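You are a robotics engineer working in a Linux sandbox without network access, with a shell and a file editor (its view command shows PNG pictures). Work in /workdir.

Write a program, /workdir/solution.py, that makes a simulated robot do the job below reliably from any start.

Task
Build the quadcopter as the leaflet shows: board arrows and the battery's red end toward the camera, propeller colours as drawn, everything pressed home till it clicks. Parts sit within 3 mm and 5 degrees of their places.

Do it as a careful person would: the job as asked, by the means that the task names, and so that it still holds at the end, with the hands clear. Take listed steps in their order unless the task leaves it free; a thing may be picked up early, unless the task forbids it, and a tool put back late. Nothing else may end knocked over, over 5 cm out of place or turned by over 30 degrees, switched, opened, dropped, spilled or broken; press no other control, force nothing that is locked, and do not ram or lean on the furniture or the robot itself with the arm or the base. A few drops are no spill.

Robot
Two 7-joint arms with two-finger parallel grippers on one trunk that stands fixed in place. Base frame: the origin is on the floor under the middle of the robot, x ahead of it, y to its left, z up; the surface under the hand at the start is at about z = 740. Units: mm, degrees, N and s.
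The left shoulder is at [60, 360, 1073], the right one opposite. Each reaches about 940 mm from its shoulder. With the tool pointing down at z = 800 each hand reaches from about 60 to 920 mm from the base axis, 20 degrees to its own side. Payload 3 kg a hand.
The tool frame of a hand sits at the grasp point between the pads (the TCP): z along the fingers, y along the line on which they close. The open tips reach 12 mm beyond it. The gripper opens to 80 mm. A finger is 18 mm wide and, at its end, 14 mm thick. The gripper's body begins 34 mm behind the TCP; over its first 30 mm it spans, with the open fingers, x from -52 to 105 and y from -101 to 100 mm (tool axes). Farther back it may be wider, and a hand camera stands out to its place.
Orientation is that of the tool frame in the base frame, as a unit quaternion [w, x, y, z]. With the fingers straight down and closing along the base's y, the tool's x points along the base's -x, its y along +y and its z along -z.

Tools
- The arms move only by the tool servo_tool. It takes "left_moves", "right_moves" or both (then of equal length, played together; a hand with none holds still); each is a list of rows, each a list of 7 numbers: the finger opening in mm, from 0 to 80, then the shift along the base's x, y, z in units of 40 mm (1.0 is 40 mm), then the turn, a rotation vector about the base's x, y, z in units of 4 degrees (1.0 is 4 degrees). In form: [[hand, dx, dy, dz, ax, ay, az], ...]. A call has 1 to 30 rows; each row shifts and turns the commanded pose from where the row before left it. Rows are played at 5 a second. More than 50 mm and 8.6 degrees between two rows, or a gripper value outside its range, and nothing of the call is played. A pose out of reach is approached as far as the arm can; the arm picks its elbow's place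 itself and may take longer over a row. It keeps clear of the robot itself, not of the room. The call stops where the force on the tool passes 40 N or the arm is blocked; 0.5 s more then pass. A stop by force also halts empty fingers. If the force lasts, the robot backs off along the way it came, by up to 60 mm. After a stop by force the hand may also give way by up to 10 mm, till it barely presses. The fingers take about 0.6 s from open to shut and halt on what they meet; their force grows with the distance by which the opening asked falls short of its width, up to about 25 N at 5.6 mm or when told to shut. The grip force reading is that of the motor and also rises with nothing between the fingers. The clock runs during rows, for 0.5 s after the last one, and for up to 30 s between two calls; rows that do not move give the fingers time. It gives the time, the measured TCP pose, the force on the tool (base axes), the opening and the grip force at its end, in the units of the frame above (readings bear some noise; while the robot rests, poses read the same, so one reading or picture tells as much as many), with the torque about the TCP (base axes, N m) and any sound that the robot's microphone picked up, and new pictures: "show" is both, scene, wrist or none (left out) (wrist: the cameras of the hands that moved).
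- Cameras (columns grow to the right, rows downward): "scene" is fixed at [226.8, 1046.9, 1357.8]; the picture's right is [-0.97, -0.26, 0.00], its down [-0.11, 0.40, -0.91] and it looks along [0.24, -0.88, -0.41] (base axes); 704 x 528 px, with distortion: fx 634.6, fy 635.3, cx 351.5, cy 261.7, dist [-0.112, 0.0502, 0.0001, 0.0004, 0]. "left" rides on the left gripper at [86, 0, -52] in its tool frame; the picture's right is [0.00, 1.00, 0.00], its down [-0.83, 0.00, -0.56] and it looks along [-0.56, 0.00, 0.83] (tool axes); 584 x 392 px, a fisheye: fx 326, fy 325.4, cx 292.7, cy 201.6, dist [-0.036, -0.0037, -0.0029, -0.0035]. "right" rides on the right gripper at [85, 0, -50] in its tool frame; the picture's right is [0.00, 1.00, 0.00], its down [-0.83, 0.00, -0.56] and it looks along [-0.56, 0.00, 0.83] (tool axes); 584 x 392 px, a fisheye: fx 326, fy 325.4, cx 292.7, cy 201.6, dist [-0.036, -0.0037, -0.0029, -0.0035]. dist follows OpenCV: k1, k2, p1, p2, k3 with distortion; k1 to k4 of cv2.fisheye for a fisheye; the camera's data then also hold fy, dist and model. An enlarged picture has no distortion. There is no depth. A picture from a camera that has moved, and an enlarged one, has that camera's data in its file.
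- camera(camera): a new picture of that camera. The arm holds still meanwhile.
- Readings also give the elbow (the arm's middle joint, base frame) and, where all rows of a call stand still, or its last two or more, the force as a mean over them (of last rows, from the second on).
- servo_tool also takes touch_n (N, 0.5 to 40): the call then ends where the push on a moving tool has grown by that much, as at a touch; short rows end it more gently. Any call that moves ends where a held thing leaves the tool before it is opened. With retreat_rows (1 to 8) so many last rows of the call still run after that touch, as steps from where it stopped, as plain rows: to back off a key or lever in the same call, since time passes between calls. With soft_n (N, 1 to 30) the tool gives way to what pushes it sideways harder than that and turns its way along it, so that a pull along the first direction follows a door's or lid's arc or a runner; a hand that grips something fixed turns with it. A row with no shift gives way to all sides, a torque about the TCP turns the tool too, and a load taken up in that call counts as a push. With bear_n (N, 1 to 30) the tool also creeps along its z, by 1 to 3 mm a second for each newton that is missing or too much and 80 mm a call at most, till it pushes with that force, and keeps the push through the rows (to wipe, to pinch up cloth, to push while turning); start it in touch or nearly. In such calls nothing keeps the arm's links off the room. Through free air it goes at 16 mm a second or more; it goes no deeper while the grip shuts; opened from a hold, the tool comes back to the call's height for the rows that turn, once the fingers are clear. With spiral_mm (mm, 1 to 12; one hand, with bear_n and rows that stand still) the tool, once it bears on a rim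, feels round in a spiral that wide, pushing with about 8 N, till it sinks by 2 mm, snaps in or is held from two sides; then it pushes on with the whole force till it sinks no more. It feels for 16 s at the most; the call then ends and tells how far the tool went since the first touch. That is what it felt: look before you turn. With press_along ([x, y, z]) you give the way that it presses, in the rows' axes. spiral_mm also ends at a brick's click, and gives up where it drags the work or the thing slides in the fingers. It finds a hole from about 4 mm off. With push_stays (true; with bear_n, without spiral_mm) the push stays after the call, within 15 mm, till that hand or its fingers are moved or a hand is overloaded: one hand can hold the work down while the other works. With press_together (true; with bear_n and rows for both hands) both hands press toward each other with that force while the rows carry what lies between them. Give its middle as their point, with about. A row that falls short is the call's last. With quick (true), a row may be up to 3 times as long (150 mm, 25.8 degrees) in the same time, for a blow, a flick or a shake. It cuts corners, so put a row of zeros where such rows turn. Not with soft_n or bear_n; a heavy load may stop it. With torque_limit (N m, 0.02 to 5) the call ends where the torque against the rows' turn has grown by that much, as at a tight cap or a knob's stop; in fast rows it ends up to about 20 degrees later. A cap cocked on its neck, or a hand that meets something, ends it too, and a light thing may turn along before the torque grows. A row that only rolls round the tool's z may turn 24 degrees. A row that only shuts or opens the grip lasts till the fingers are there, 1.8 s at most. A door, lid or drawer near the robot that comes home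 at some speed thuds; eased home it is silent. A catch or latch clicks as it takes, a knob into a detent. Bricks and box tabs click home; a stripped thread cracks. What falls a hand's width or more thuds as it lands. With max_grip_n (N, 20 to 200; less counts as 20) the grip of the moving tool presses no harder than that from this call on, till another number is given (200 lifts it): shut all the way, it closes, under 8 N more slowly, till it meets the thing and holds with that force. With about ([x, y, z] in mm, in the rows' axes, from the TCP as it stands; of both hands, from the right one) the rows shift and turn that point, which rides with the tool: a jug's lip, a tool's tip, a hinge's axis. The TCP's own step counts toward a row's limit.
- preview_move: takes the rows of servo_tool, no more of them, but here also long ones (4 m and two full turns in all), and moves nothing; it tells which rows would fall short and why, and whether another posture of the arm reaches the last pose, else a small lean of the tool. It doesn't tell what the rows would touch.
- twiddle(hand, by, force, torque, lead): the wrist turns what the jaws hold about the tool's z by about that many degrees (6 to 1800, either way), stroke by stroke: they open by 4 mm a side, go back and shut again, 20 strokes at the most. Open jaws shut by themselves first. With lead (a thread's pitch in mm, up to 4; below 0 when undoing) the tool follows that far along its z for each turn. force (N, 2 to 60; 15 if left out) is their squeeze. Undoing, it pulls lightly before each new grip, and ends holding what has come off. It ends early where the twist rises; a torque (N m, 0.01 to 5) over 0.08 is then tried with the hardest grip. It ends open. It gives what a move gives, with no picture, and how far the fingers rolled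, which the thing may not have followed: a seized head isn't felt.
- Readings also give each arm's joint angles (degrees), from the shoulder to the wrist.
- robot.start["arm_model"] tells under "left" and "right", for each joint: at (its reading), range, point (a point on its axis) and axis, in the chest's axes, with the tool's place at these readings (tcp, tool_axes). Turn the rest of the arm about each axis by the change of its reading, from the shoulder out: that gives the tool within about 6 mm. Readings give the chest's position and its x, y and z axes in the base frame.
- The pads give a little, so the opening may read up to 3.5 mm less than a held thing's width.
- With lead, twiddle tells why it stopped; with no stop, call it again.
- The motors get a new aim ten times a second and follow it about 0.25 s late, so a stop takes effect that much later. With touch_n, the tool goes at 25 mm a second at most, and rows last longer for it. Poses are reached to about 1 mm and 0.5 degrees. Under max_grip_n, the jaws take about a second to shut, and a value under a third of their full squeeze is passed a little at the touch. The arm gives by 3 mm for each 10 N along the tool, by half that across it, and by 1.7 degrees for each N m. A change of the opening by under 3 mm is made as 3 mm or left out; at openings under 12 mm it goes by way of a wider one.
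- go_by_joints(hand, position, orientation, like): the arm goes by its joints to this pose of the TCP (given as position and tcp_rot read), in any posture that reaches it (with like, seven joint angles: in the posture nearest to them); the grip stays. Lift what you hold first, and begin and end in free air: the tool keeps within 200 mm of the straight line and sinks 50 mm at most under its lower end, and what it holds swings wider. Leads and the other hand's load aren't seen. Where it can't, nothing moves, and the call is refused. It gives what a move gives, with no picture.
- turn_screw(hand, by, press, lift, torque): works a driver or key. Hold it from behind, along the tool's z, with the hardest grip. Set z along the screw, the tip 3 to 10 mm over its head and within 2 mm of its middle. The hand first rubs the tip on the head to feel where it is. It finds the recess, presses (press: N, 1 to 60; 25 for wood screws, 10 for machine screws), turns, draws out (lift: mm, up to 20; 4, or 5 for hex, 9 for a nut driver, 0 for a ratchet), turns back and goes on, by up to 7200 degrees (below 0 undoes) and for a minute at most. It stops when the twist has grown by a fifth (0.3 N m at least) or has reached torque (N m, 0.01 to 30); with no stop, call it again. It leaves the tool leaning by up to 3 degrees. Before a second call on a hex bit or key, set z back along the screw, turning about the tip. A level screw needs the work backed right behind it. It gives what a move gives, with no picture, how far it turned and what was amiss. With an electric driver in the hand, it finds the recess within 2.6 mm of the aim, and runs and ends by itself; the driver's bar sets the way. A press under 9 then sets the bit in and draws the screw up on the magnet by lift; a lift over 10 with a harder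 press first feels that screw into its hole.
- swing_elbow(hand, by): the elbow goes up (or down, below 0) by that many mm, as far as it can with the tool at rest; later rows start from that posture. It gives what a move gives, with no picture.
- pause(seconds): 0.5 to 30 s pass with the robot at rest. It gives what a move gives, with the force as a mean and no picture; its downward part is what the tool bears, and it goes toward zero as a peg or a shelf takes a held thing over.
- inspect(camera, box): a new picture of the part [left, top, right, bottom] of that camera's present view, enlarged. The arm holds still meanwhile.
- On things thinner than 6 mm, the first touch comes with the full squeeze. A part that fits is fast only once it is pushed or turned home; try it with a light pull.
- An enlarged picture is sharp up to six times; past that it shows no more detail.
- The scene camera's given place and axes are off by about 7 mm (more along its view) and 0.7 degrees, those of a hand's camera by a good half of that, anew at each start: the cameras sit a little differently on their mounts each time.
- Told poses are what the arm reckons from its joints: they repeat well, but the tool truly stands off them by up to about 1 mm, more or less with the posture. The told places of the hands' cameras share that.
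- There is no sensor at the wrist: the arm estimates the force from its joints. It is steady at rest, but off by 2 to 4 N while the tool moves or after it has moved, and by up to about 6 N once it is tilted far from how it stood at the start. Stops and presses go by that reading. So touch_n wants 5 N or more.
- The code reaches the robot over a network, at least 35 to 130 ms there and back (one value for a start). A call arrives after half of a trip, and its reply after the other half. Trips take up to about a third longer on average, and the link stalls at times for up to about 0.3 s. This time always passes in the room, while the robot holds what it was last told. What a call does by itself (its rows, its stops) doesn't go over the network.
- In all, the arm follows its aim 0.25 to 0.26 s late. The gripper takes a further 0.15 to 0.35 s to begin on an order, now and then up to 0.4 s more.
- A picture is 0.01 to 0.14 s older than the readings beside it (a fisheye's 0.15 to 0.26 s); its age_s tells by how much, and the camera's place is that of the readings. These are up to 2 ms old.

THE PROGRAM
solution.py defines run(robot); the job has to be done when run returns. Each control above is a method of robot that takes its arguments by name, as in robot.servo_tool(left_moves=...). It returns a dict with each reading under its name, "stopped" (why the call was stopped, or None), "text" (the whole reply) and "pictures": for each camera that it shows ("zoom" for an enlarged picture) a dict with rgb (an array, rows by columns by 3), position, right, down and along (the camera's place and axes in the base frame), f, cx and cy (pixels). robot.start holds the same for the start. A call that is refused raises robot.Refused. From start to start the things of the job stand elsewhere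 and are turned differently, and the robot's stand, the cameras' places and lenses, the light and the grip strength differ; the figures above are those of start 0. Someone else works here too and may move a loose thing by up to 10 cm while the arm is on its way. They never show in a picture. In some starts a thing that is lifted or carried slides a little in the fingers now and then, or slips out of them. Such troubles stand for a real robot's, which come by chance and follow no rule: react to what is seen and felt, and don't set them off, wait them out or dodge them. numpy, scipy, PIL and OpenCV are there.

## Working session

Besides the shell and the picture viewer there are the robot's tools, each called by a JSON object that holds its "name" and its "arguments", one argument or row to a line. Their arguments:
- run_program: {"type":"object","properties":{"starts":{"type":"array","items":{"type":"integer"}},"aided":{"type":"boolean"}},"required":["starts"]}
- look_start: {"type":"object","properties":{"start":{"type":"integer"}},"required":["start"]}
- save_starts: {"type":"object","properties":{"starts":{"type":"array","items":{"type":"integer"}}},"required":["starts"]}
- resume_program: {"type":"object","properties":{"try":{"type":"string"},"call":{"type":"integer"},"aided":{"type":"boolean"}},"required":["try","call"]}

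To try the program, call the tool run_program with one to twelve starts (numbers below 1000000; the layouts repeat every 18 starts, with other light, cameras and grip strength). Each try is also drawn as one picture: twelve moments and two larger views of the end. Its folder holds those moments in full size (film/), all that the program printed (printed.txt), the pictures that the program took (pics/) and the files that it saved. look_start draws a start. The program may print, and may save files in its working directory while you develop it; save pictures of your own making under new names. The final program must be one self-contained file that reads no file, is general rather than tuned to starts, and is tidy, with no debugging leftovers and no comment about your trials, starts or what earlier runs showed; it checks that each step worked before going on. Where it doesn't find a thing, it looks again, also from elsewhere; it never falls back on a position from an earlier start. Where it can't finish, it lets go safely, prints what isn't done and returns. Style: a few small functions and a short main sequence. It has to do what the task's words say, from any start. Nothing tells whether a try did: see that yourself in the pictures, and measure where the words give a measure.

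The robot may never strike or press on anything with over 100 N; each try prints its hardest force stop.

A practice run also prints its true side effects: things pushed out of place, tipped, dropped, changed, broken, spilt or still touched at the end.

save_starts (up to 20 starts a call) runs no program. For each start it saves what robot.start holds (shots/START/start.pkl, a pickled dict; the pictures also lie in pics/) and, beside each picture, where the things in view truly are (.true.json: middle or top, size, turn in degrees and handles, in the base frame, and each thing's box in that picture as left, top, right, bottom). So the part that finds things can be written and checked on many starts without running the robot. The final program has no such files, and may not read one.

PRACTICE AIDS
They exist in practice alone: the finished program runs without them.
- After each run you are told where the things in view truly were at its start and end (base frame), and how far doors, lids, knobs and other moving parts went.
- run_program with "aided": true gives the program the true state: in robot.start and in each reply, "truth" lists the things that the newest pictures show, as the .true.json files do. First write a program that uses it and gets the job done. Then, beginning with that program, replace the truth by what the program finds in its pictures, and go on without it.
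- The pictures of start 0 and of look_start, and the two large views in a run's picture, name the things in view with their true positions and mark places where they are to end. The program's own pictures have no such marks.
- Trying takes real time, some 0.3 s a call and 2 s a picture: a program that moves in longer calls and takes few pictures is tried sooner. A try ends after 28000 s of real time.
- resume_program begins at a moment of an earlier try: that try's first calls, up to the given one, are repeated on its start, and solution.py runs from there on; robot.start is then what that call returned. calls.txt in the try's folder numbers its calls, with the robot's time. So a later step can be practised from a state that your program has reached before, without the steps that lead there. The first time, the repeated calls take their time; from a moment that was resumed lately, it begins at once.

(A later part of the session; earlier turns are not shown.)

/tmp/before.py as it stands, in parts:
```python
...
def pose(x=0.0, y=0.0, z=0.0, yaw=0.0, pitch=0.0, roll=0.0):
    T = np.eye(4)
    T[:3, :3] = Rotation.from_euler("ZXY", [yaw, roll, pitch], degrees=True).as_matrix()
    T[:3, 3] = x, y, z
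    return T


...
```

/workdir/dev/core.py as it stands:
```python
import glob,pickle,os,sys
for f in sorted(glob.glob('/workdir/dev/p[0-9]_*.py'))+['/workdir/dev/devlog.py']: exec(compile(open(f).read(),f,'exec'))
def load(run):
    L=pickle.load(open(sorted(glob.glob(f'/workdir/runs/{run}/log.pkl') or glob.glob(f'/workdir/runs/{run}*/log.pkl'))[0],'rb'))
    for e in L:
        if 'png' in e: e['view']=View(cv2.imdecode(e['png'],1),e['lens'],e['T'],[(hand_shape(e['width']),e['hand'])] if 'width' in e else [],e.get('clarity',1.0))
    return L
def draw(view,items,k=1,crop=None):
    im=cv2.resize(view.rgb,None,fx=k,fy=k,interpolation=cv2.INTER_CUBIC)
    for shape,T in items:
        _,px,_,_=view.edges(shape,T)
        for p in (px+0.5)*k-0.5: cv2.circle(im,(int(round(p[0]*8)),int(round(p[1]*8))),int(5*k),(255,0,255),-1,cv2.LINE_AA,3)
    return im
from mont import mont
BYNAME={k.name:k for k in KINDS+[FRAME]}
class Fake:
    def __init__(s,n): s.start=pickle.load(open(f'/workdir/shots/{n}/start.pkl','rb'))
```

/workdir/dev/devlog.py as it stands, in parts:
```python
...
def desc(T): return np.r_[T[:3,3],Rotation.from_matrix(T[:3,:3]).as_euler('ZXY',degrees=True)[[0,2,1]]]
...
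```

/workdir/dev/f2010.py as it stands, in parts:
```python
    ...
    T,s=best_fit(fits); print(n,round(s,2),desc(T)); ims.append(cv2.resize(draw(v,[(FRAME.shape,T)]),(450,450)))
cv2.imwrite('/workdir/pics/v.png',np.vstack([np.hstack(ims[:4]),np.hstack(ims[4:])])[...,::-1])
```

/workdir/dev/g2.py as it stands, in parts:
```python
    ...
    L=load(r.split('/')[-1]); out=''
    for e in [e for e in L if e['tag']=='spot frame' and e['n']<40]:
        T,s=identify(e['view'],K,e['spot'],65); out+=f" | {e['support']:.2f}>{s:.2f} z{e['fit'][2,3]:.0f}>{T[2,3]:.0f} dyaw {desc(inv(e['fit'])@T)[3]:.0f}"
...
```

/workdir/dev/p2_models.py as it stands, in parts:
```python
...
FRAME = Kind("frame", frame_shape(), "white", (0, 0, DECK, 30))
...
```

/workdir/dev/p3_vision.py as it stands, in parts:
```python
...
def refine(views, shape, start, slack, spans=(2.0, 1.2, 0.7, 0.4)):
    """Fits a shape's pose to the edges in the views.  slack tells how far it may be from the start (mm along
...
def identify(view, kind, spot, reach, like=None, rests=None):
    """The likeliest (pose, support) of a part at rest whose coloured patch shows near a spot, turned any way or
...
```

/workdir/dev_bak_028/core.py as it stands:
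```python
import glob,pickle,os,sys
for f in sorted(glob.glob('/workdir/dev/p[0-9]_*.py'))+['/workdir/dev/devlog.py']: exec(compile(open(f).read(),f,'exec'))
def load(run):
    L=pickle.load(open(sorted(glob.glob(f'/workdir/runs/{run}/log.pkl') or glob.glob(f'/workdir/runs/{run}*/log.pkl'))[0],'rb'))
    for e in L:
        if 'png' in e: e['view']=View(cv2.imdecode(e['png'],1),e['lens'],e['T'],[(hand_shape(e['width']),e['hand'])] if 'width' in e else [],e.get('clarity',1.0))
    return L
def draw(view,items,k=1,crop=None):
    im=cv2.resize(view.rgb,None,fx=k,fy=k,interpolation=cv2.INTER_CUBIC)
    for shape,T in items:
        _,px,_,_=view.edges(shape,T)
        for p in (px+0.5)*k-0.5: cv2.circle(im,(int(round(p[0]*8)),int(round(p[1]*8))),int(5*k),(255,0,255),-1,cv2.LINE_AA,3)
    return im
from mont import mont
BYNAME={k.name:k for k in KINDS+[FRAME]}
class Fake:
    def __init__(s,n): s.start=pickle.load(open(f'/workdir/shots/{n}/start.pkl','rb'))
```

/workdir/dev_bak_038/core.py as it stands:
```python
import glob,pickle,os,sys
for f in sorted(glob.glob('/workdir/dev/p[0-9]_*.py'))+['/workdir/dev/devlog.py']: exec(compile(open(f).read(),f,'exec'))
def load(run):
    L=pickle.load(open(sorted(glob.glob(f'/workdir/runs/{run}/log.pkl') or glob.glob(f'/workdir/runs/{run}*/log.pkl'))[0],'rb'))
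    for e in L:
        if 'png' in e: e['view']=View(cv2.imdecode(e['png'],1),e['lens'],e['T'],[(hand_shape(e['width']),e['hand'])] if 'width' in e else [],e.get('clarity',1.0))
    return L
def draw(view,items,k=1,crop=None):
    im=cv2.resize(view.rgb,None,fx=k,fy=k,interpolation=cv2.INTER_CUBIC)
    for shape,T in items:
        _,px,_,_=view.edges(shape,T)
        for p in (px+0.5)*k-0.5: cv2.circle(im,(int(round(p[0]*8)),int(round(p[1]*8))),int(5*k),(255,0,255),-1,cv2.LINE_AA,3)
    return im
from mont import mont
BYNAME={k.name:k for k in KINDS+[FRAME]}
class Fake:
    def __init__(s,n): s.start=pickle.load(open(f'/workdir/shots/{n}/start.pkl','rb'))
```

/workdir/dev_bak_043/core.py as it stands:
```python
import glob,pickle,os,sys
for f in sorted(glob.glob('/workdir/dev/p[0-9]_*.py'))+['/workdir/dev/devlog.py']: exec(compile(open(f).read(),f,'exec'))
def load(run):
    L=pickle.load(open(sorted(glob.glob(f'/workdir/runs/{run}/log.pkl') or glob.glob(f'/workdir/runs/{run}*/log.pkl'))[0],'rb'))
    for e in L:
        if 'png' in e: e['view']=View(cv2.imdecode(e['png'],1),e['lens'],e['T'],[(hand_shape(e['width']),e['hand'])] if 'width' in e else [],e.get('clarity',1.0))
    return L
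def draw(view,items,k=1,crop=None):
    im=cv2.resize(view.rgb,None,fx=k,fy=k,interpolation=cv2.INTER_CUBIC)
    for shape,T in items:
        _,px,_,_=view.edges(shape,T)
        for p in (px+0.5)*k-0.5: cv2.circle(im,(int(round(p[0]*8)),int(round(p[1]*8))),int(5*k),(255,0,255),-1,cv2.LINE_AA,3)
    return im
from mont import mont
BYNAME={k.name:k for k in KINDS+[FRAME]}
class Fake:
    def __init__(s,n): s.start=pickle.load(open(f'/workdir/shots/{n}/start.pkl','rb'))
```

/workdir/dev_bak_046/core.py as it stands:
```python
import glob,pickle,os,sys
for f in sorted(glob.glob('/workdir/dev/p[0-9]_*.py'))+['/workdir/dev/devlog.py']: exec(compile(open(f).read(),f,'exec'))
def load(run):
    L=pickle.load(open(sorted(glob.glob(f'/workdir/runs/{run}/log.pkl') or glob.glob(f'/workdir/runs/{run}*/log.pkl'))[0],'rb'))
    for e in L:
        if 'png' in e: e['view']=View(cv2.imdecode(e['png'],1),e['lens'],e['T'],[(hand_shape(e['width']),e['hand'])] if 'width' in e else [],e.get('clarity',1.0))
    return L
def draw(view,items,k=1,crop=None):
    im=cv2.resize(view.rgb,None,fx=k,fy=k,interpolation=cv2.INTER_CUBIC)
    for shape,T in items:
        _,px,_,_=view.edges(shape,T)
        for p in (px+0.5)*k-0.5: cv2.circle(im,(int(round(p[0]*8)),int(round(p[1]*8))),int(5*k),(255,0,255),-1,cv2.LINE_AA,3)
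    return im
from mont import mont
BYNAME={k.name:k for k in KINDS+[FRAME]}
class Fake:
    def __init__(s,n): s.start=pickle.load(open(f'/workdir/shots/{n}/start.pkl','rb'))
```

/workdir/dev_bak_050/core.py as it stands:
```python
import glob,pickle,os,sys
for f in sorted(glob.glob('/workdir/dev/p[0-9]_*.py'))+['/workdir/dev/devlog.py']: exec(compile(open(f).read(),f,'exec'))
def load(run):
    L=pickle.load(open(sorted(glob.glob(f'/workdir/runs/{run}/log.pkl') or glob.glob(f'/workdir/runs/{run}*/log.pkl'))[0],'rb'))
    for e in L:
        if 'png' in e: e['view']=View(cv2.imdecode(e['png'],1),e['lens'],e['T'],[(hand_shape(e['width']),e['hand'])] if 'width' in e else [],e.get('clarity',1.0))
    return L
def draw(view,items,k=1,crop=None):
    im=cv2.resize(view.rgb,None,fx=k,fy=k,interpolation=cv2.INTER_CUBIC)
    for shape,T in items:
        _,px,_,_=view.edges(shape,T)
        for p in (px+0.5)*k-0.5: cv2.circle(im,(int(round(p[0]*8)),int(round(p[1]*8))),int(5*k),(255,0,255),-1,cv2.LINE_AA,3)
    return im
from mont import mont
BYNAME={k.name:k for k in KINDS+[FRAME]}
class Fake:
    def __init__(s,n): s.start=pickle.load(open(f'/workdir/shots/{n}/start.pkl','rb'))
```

```bash
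cd /workdir/dev; cat > g3.py <<'E'
from core import *
K=replace(FRAME,rests=[pose(z=z) for z in (0,-10,10)]); ims=[]
L=load('045_start1115')
for e in [e for e in L if e['tag']=='spot frame' and e['n']<40 and e['support']>0.4]:
    v=e['view']; T,s=identify(v,K,e['spot'],65)
    T2,s2=refine([v],FRAME.shape,T,[15,15,15,3,3,3],(4,3,2,1.2,0.7,0.45))
    T3,s3=refine([v],FRAME.shape,T2,[15,15,15,3,3,3],(4,3,2,1.2,0.7,0.45))
    print(e['n'],e['spot'],round(e['support'],2),desc(e['fit']),'\n   ',round(s,2),desc(T),'\n   ',round(s2,2),desc(T2),round(s3,2)); ims.append(cv2.resize(draw(v,[(FRAME.shape,T)]),(470,470)))
cv2.imwrite('/workdir/pics/v.png',np.hstack(ims)[...,::-1])
E
python3 g3.py; grep calibrated /workdir/runs/045_start1115/trace.txt
```

```text
5 [648.5  36.5 752. ] 0.46 [614.37  47.16 739.84 -14.06  -0.06  -0.02] 
    0.52 [612.4   47.71 739.89 -13.42   0.    -0.  ] 
    0.95 [609.25  48.59 743.02 -11.33   0.2   -0.3 ] 0.95
11 [646.5  40.5 752. ] 0.57 [609.48  46.   740.1  -12.92  -0.05  -0.09] 
    0.56 [609.46  45.95 740.1  -12.9   -0.07  -0.09] 
    0.93 [609.19  48.02 741.61 -11.29   0.3   -0.21] 0.93
15 [570.5  48.5 752. ] 0.73 [609.27  46.66 740.93 -11.61   0.07  -0.59] 
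    0.57 [607.62  48.33 740.03  -9.66  -0.    -0.23] 
    0.99 [608.68  47.98 742.63 -11.35   0.23  -0.27] 0.99
[ 23    48s] calibrated left 4 [-4.12 -2.62  1.42 -0.17  0.18 -0.08 -0.33 -0.88  0.    0.43] 0.10939808094601755
[ 61    87s] calibrated right 4 [-1.74 -0.97  4.99 -0.07  0.06 -0.02 -0.84  0.18  0.06 -0.18] 0.16393918455368653
```

View /workdir/pics/v.png

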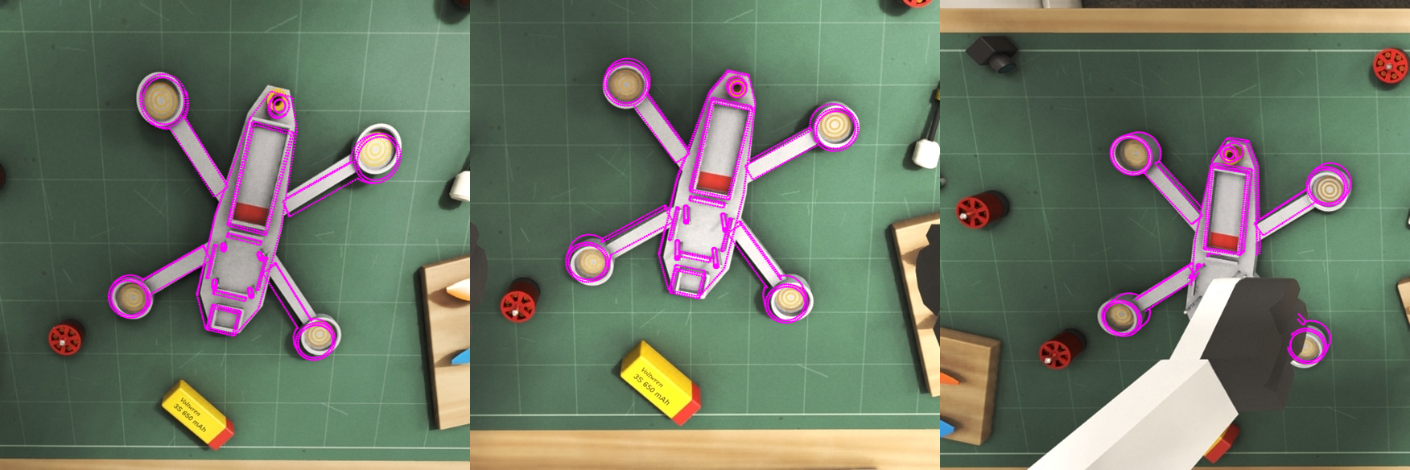

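```bash
cd /workdir/dev; ls; cmp /workdir/solution.py /workdir/dev_bak_050/final_050.py && echo same; wc -l p*.py; grep -n "def find_frame" -A32 p*.py; grep -n "def identify" -A60 p*.py
```

```text
X7.pkl
a.py
b1.py
b2.py
b3.py
b4.py
ba.py
brief.sh
c1.py
chk.py
core.py
det.sh
devlog.py
e1.py
e10.py
e11.py
e12.py
e13.py
e14.py
e2.py
e3.py
e4.py
e5.py
e6.py
e7.py
e8.py
e9.py
ed.py
f2010.py
fake.py
frame.pkl
g2.py
g2010.py
g3.py
gmap.py
kin.py
leafs.py
lg.py
lst.py
map0.py
mk.sh
mkfinal.sh
mont.py
multi.py
odd.py
odd.sh
old
ortho.py
p0_head.py
p1_geometry.py
p2_models.py
p3_vision.py
p4_arm.py
p5_room.py
p6_plan.py
p7_skills.py
p8_main.py
plans.py
res.sh
sheet.py
show.py
snapstat.py
sq.sh
st.py
t1.py
t10.py
t2.py
t3.py
t4.py
t5.py
t6.py
t7.py
t8.py
t9.py
xlib.py
same
   26 p0_head.py
  127 p1_geometry.py
  135 p2_models.py
  305 p3_vision.py
  225 p4_arm.py
  128 p5_room.py
  246 p6_plan.py
  493 p7_skills.py
   53 p8_main.py
   22 plans.py
 1760 total
p7_skills.py:106:def find_frame(bench, arm, chart):
p7_skills.py-107-    """The frame's pose, if it shows in the chart.  A camera that is not yet set right may misjudge its height."""
p7_skills.py-108-    kind = replace(LADEN if any(part is BATTERY for part, _ in bench.fitted) else FRAME, shape=bench.built,
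p7_skills.py-109-                   rests=[pose(z=z) for z in ([0] if arm.calibrated else [0, -10, 10])])
p7_skills.py-110-    for spot in chart.spots(kind)[:3]:
p7_skills.py-111-        _, T, support = zoom_in(arm, kind, spot, 26)
p7_skills.py-112-        if support > (0.66 if arm.calibrated else 0.58):
p7_skills.py-113-            return T
p7_skills.py-114-    return None
p7_skills.py-115-
p7_skills.py-116-
p7_skills.py-117-def circle(bench, arm, point, sides):
p7_skills.py-118-    """Brings the camera to face a point from these sides, (yaw, pitch) pairs, as far as it can; halts at each."""
p7_skills.py-119-    relief = bench.relief()
p7_skills.py-120-    for yaw, pitch in sides:
p7_skills.py-121-        poses = [arm.facing(point, heading(point - arm.shoulder) + arm.sign * yaw * share, pitch + lean, 250)
p7_skills.py-122-                 for share in (1, 0.7, 0.4) for lean in (0, 10, -10, -20, 20)]
p7_skills.py-123-        stand = next((T for T in poses if arm.ease(T) > 12 and relief.cost(arm, T, 69) < 100), None)
p7_skills.py-124-        if stand is not None:
p7_skills.py-125-            travel(arm, relief, stand)
p7_skills.py-126-            yield stand
p7_skills.py-127-
p7_skills.py-128-
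p7_skills.py-129-def examine(bench, arm, kind, spot, view):
p7_skills.py-130-    """Looks at a doubtful spot from more sides, for a piece that may have tumbled."""
p7_skills.py-131-    bench.examined.append((kind, spot))
p7_skills.py-132-    size, views = kind.shape.radius + kind.patch[3] + 20, [view]
p7_skills.py-133-    for _ in circle(bench, arm, spot, [(70, -5), (-85, -5)]):
p7_skills.py-134-        views.append(arm.picture(spot + np.r_[ring(size, -12), ring(size, 35)]))
p7_skills.py-135-    T, support = recognise(views, kind, spot) if len(views) > 1 else (None, 0)
p7_skills.py-136-    for view in views: note("odd " + kind.name, view, support, T, T, arm, spot=spot)  #dev
p7_skills.py-137-    if support > 0.68 and not bench.claimed(apply(T, kind.patch[:3]), kind.colour):
p7_skills.py-138-        bench.loose.append(Piece(kind, T, [pose(z=-TABLE) @ T]))
p3_vision.py:187:def identify(view, kind, spot, reach, like=None, rests=None):
p3_vision.py-188-    """The likeliest (pose, support) of a part at rest whose coloured patch shows near a spot, turned any way or
p3_vision.py-189-    roughly like a given pose."""
p3_vision.py-190-    shape, best = kind.shape, (None, 0.0)
p3_vision.py-191-    for rank, rest in enumerate(rests or kind.rests):
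p3_vision.py-192-        patch = apply(rest, kind.patch[:3])
p3_vision.py-193-        place = view.eye + (spot - view.eye) * (TABLE + patch[2] - view.eye[2]) / (spot - view.eye)[2]
p3_vision.py-194-        yaws = np.arange(0, (*kind.turns, 360)[1] if kind is not AERIAL else 360, 7.5)
p3_vision.py-195-        if like is not None:
p3_vision.py-196-            turn = like[:2, :3] @ rest[:2, :3].T
p3_vision.py-197-            yaws = heading([turn[0, 0] + turn[1, 1], turn[1, 0] - turn[0, 1]]) + np.arange(-15, 16, 5)
p3_vision.py-198-        for span in (reach, 18) if reach > 40 else (reach,):      # a long slide changes the perspective
p3_vision.py-199-            matches = search([view], shape, [pose(*place, yaw) @ shift(-patch) @ rest for yaw in yaws],
p3_vision.py-200-                             span, np.clip(36 / shape.radius, 0.4, 2))
p3_vision.py-201-            place = apply(matches[0][1], kind.patch[:3])
p3_vision.py-202-        for _ in range(4):
p3_vision.py-203-            if matches and matches[0][0] > 0.1:
p3_vision.py-204-                start = matches[0][1]
p3_vision.py-205-                T, support = refine([view], shape, start, slack_of(kind), np.geomspace(1.5 + shape.radius / 40, 0.45, 4))
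p3_vision.py-206-                best = best_fit([best, (T, support - 0.3 * (facing_right(view, kind, T) < 0) - 0.02 * rank)])
p3_vision.py-207-                matches = [match for match in matches
p3_vision.py-208-                           if angle(match[1][:3, 1], start[:3, 1]) > 40 and match[0] > 0.6 * matches[0][0]]
p3_vision.py-209-        if best[1] > 0.74:
p3_vision.py-210-            break
p3_vision.py-211-    return best
p3_vision.py-212-
p3_vision.py-213-
p3_vision.py-214-def attitudes(kind, step):
p3_vision.py-215-    """Poses that cover all the ways in which a part may be turned about the middle of its colour."""
p3_vision.py-216-    period, pivot = (*kind.turns, 360)[1], np.array(kind.patch[:3]) if kind is AERIAL else kind.shape.middle
p3_vision.py-217-    for pitch in range(0, 181, step):
p3_vision.py-218-        spins = np.linspace(0, period, max(1, round(period * np.sin(np.radians(pitch)) / step)), endpoint=False)
p3_vision.py-219-        for yaw, spin in itertools.product(range(0, 360, step), spins):
p3_vision.py-220-            yield pose(yaw=yaw, pitch=pitch) @ pose(yaw=spin) @ shift(-pivot)
p3_vision.py-221-
p3_vision.py-222-
p3_vision.py-223-def recognise(views, kind, spot):
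p3_vision.py-224-    """The likeliest (pose, support) of a part that may lie any way up and on top of something, near the first
p3_vision.py-225-    view's line of sight to a spot."""
p3_vision.py-226-    shape, fits = kind.shape, []
p3_vision.py-227-    size, ray = shape.radius, spot - views[0].eye
p3_vision.py-228-    spot = spot + ray * 10 / ray[2]
p3_vision.py-229-    matches = search(views[:1], shape, [shift(spot) @ T for T in attitudes(kind, 15)], kind.patch[3] + 8, 18 / size, False)
p3_vision.py-230-    matches = search(views, shape, [T for _, T in matches[:200]], size / 8, 18 / size, False, 30)
p3_vision.py-231-    while matches and len(fits) < 14:
p3_vision.py-232-        start = T = matches[0][1]
p3_vision.py-233-        for _ in range(3):
p3_vision.py-234-            T = refine(views, shape, T, [5, 5, 5, 10, 10, 10], np.geomspace(1.5 + size / 12, 0.6, 4))[0]
p3_vision.py-235-        support = np.mean([refine([view], shape, T, [0.5] * 6, (0.8, 0.45))[1] for view in views])
p3_vision.py-236-        length = sum(view.edges(shape, T)[3].sum() for view in views)
p3_vision.py-237-        fits.append(((support - 0.4 + 0.15 * sum(facing_right(view, kind, T) for view in views)) * length, T, support))
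p3_vision.py-238-        matches = [match for match in matches if np.linalg.norm(untwist(inv(start) @ match[1])[3:]) > 0.4]
p3_vision.py-239-    if DEBUG: print('; '.join(f'{m:.0f} {s:.2f} {desc(T)[3:].round()}' for m, T, s in fits))  #dev
p3_vision.py-240-    return max(fits, key=lambda fit: fit[0])[1:]
p3_vision.py-241-
p3_vision.py-242-
p3_vision.py-243-# ---------------------------------------------------------------- colours
p3_vision.py-244-
p3_vision.py-245-CORNER, EXTENT = np.array([150, -900]), (1100, 1700)      # the stretch of the room that is mapped
p3_vision.py-246-CELLS = np.dstack([*(np.mgrid[:EXTENT[0]:2, :EXTENT[1]:2] + CORNER[:, None, None] + 0.5),
p3_vision.py-247-                   np.full(np.divide(EXTENT, 2).astype(int), TABLE + 12)])
```

```bash
cd /workdir/dev; cat g2.py; echo ------; cat g3.py; echo -----; for f in p*.py; do diff $f /workdir/dev_bak_050/$f > /dev/null || { echo "== $f"; diff /workdir/dev_bak_050/$f $f; }; done
```

```text
from core import *
import json,time
def V(n):
    f=f'/workdir/runs/050_start2010/pics/{n}'; j=json.load(open(f+'.json')); rgb=cv2.imread(f+'.png')[...,::-1].copy()
    return View(rgb,j,camera_pose(j),[],0.82)
z=V('120_zoom')
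for spot in ([670.5,2.5,752],[640,10,752],[700,80,752],[630,60,752]):
    t=time.time(); T,s=identify(z,FRAME,np.array(spot,float),65,rests=[pose()]); print(spot,round(s,2),desc(T),round(time.time()-t,1))
# first finds and later finds of the logged runs
K=replace(FRAME,rests=[pose(z=z) for z in (0,-10,10)])
for r in sorted(glob.glob('/workdir/runs/04[0567]_*')):
    L=load(r.split('/')[-1]); out=''
    for e in [e for e in L if e['tag']=='spot frame' and e['n']<40]:
        T,s=identify(e['view'],K,e['spot'],65); out+=f" | {e['support']:.2f}>{s:.2f} z{e['fit'][2,3]:.0f}>{T[2,3]:.0f} dyaw {desc(inv(e['fit'])@T)[3]:.0f}"
    print(r[-13:],out)
------
from core import *
K=replace(FRAME,rests=[pose(z=z) for z in (0,-10,10)]); ims=[]
L=load('045_start1115')
for e in [e for e in L if e['tag']=='spot frame' and e['n']<40 and e['support']>0.4]:
    v=e['view']; T,s=identify(v,K,e['spot'],65)
    T2,s2=refine([v],FRAME.shape,T,[15,15,15,3,3,3],(4,3,2,1.2,0.7,0.45))
    T3,s3=refine([v],FRAME.shape,T2,[15,15,15,3,3,3],(4,3,2,1.2,0.7,0.45))
    print(e['n'],e['spot'],round(e['support'],2),desc(e['fit']),'\n   ',round(s,2),desc(T),'\n   ',round(s2,2),desc(T2),round(s3,2)); ims.append(cv2.resize(draw(v,[(FRAME.shape,T)]),(470,470)))
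cv2.imwrite('/workdir/pics/v.png',np.hstack(ims)[...,::-1])
-----
== p2_models.py
103c103
< FRAME = Kind("frame", frame_shape(), "white", (0, 0, DECK, 30), rests=(pose(), pose(z=-10), pose(z=10)))
---
> FRAME = Kind("frame", frame_shape(), "white", (0, 0, DECK, 30))
== p3_vision.py
187c187
< def identify(view, kind, spot, reach, like=None, shape=None, rests=None):
---
> def identify(view, kind, spot, reach, like=None, rests=None):
190c190
<     shape, best = shape or kind.shape, (None, 0.0)
---
>     shape, best = kind.shape, (None, 0.0)
198,199c198,201
<         matches = search([view], shape, [pose(*place, yaw) @ shift(-patch) @ rest for yaw in yaws],
<                          reach, np.clip(36 / shape.radius, 0.4, 2))
---
>         for span in (reach, 18) if reach > 40 else (reach,):      # a long slide changes the perspective
>             matches = search([view], shape, [pose(*place, yaw) @ shift(-patch) @ rest for yaw in yaws],
>                              span, np.clip(36 / shape.radius, 0.4, 2))
>             place = apply(matches[0][1], kind.patch[:3])
== p6_plan.py
57c57,58
<     """The cost and the seat, turned the way that suits the hand best.  A propeller can be pushed round later."""
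---
>     """The cost and the seat, turned the way that suits the hand best.  A propeller can be pushed round later,
>     and the aerial's head should not hide its plug from the camera."""
59c60,61
<     return min(((grasp.cost(relief, bench.frame @ seat @ pose(yaw=turn)) + 30 * (turn not in kind.turns),
---
>     blind = kind is AERIAL and np.linalg.norm((grasp.G @ grasp.arm.mount)[:2, 3]) < 35
>     return min(((grasp.cost(relief, bench.frame @ seat @ pose(yaw=turn)) + 30 * (turn not in kind.turns) + 80 * blind,
== p7_skills.py
96c96
< def zoom_in(arm, kind, spot, shape):
---
> def zoom_in(arm, kind, spot, margin=6):
98,99c98,99
<     reach = 1.3 * kind.patch[3] + 6 + 20 * (kind is FRAME)
<     size = np.linalg.norm(shape.corners - kind.patch[:3], axis=1).max() + reach / 2
---
>     reach = 1.3 * kind.patch[3] + margin
>     size = np.linalg.norm(kind.shape.corners - kind.patch[:3], axis=1).max() + reach / 2
101c101
<     T, support = identify(view, kind, spot, reach, shape=shape)
---
>     T, support = identify(view, kind, spot, reach)
105a106,116
> def find_frame(bench, arm, chart):
>     """The frame's pose, if it shows in the chart.  A camera that is not yet set right may misjudge its height."""
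>     kind = replace(LADEN if any(part is BATTERY for part, _ in bench.fitted) else FRAME, shape=bench.built,
>                    rests=[pose(z=z) for z in ([0] if arm.calibrated else [0, -10, 10])])
>     for spot in chart.spots(kind)[:3]:
>         _, T, support = zoom_in(arm, kind, spot, 26)
>         if support > (0.66 if arm.calibrated else 0.58):
>             return T
>     return None
> 
> 
135,139c146,147
<     mark = LADEN if any(kind is BATTERY for kind, _ in bench.fitted) else FRAME
<     for spot in chart.spots(mark)[:3]:
<         if bench.frame is None:
<             _, T, support = zoom_in(arm, mark, spot, bench.built)
<             bench.frame = T if support > 0.58 else None
---
>     if bench.frame is None:
>         bench.frame = find_frame(bench, arm, chart)
144c152
<             view, T, support = zoom_in(arm, kind, spot, kind.shape)
---
>             view, T, support = zoom_in(arm, kind, spot)
```

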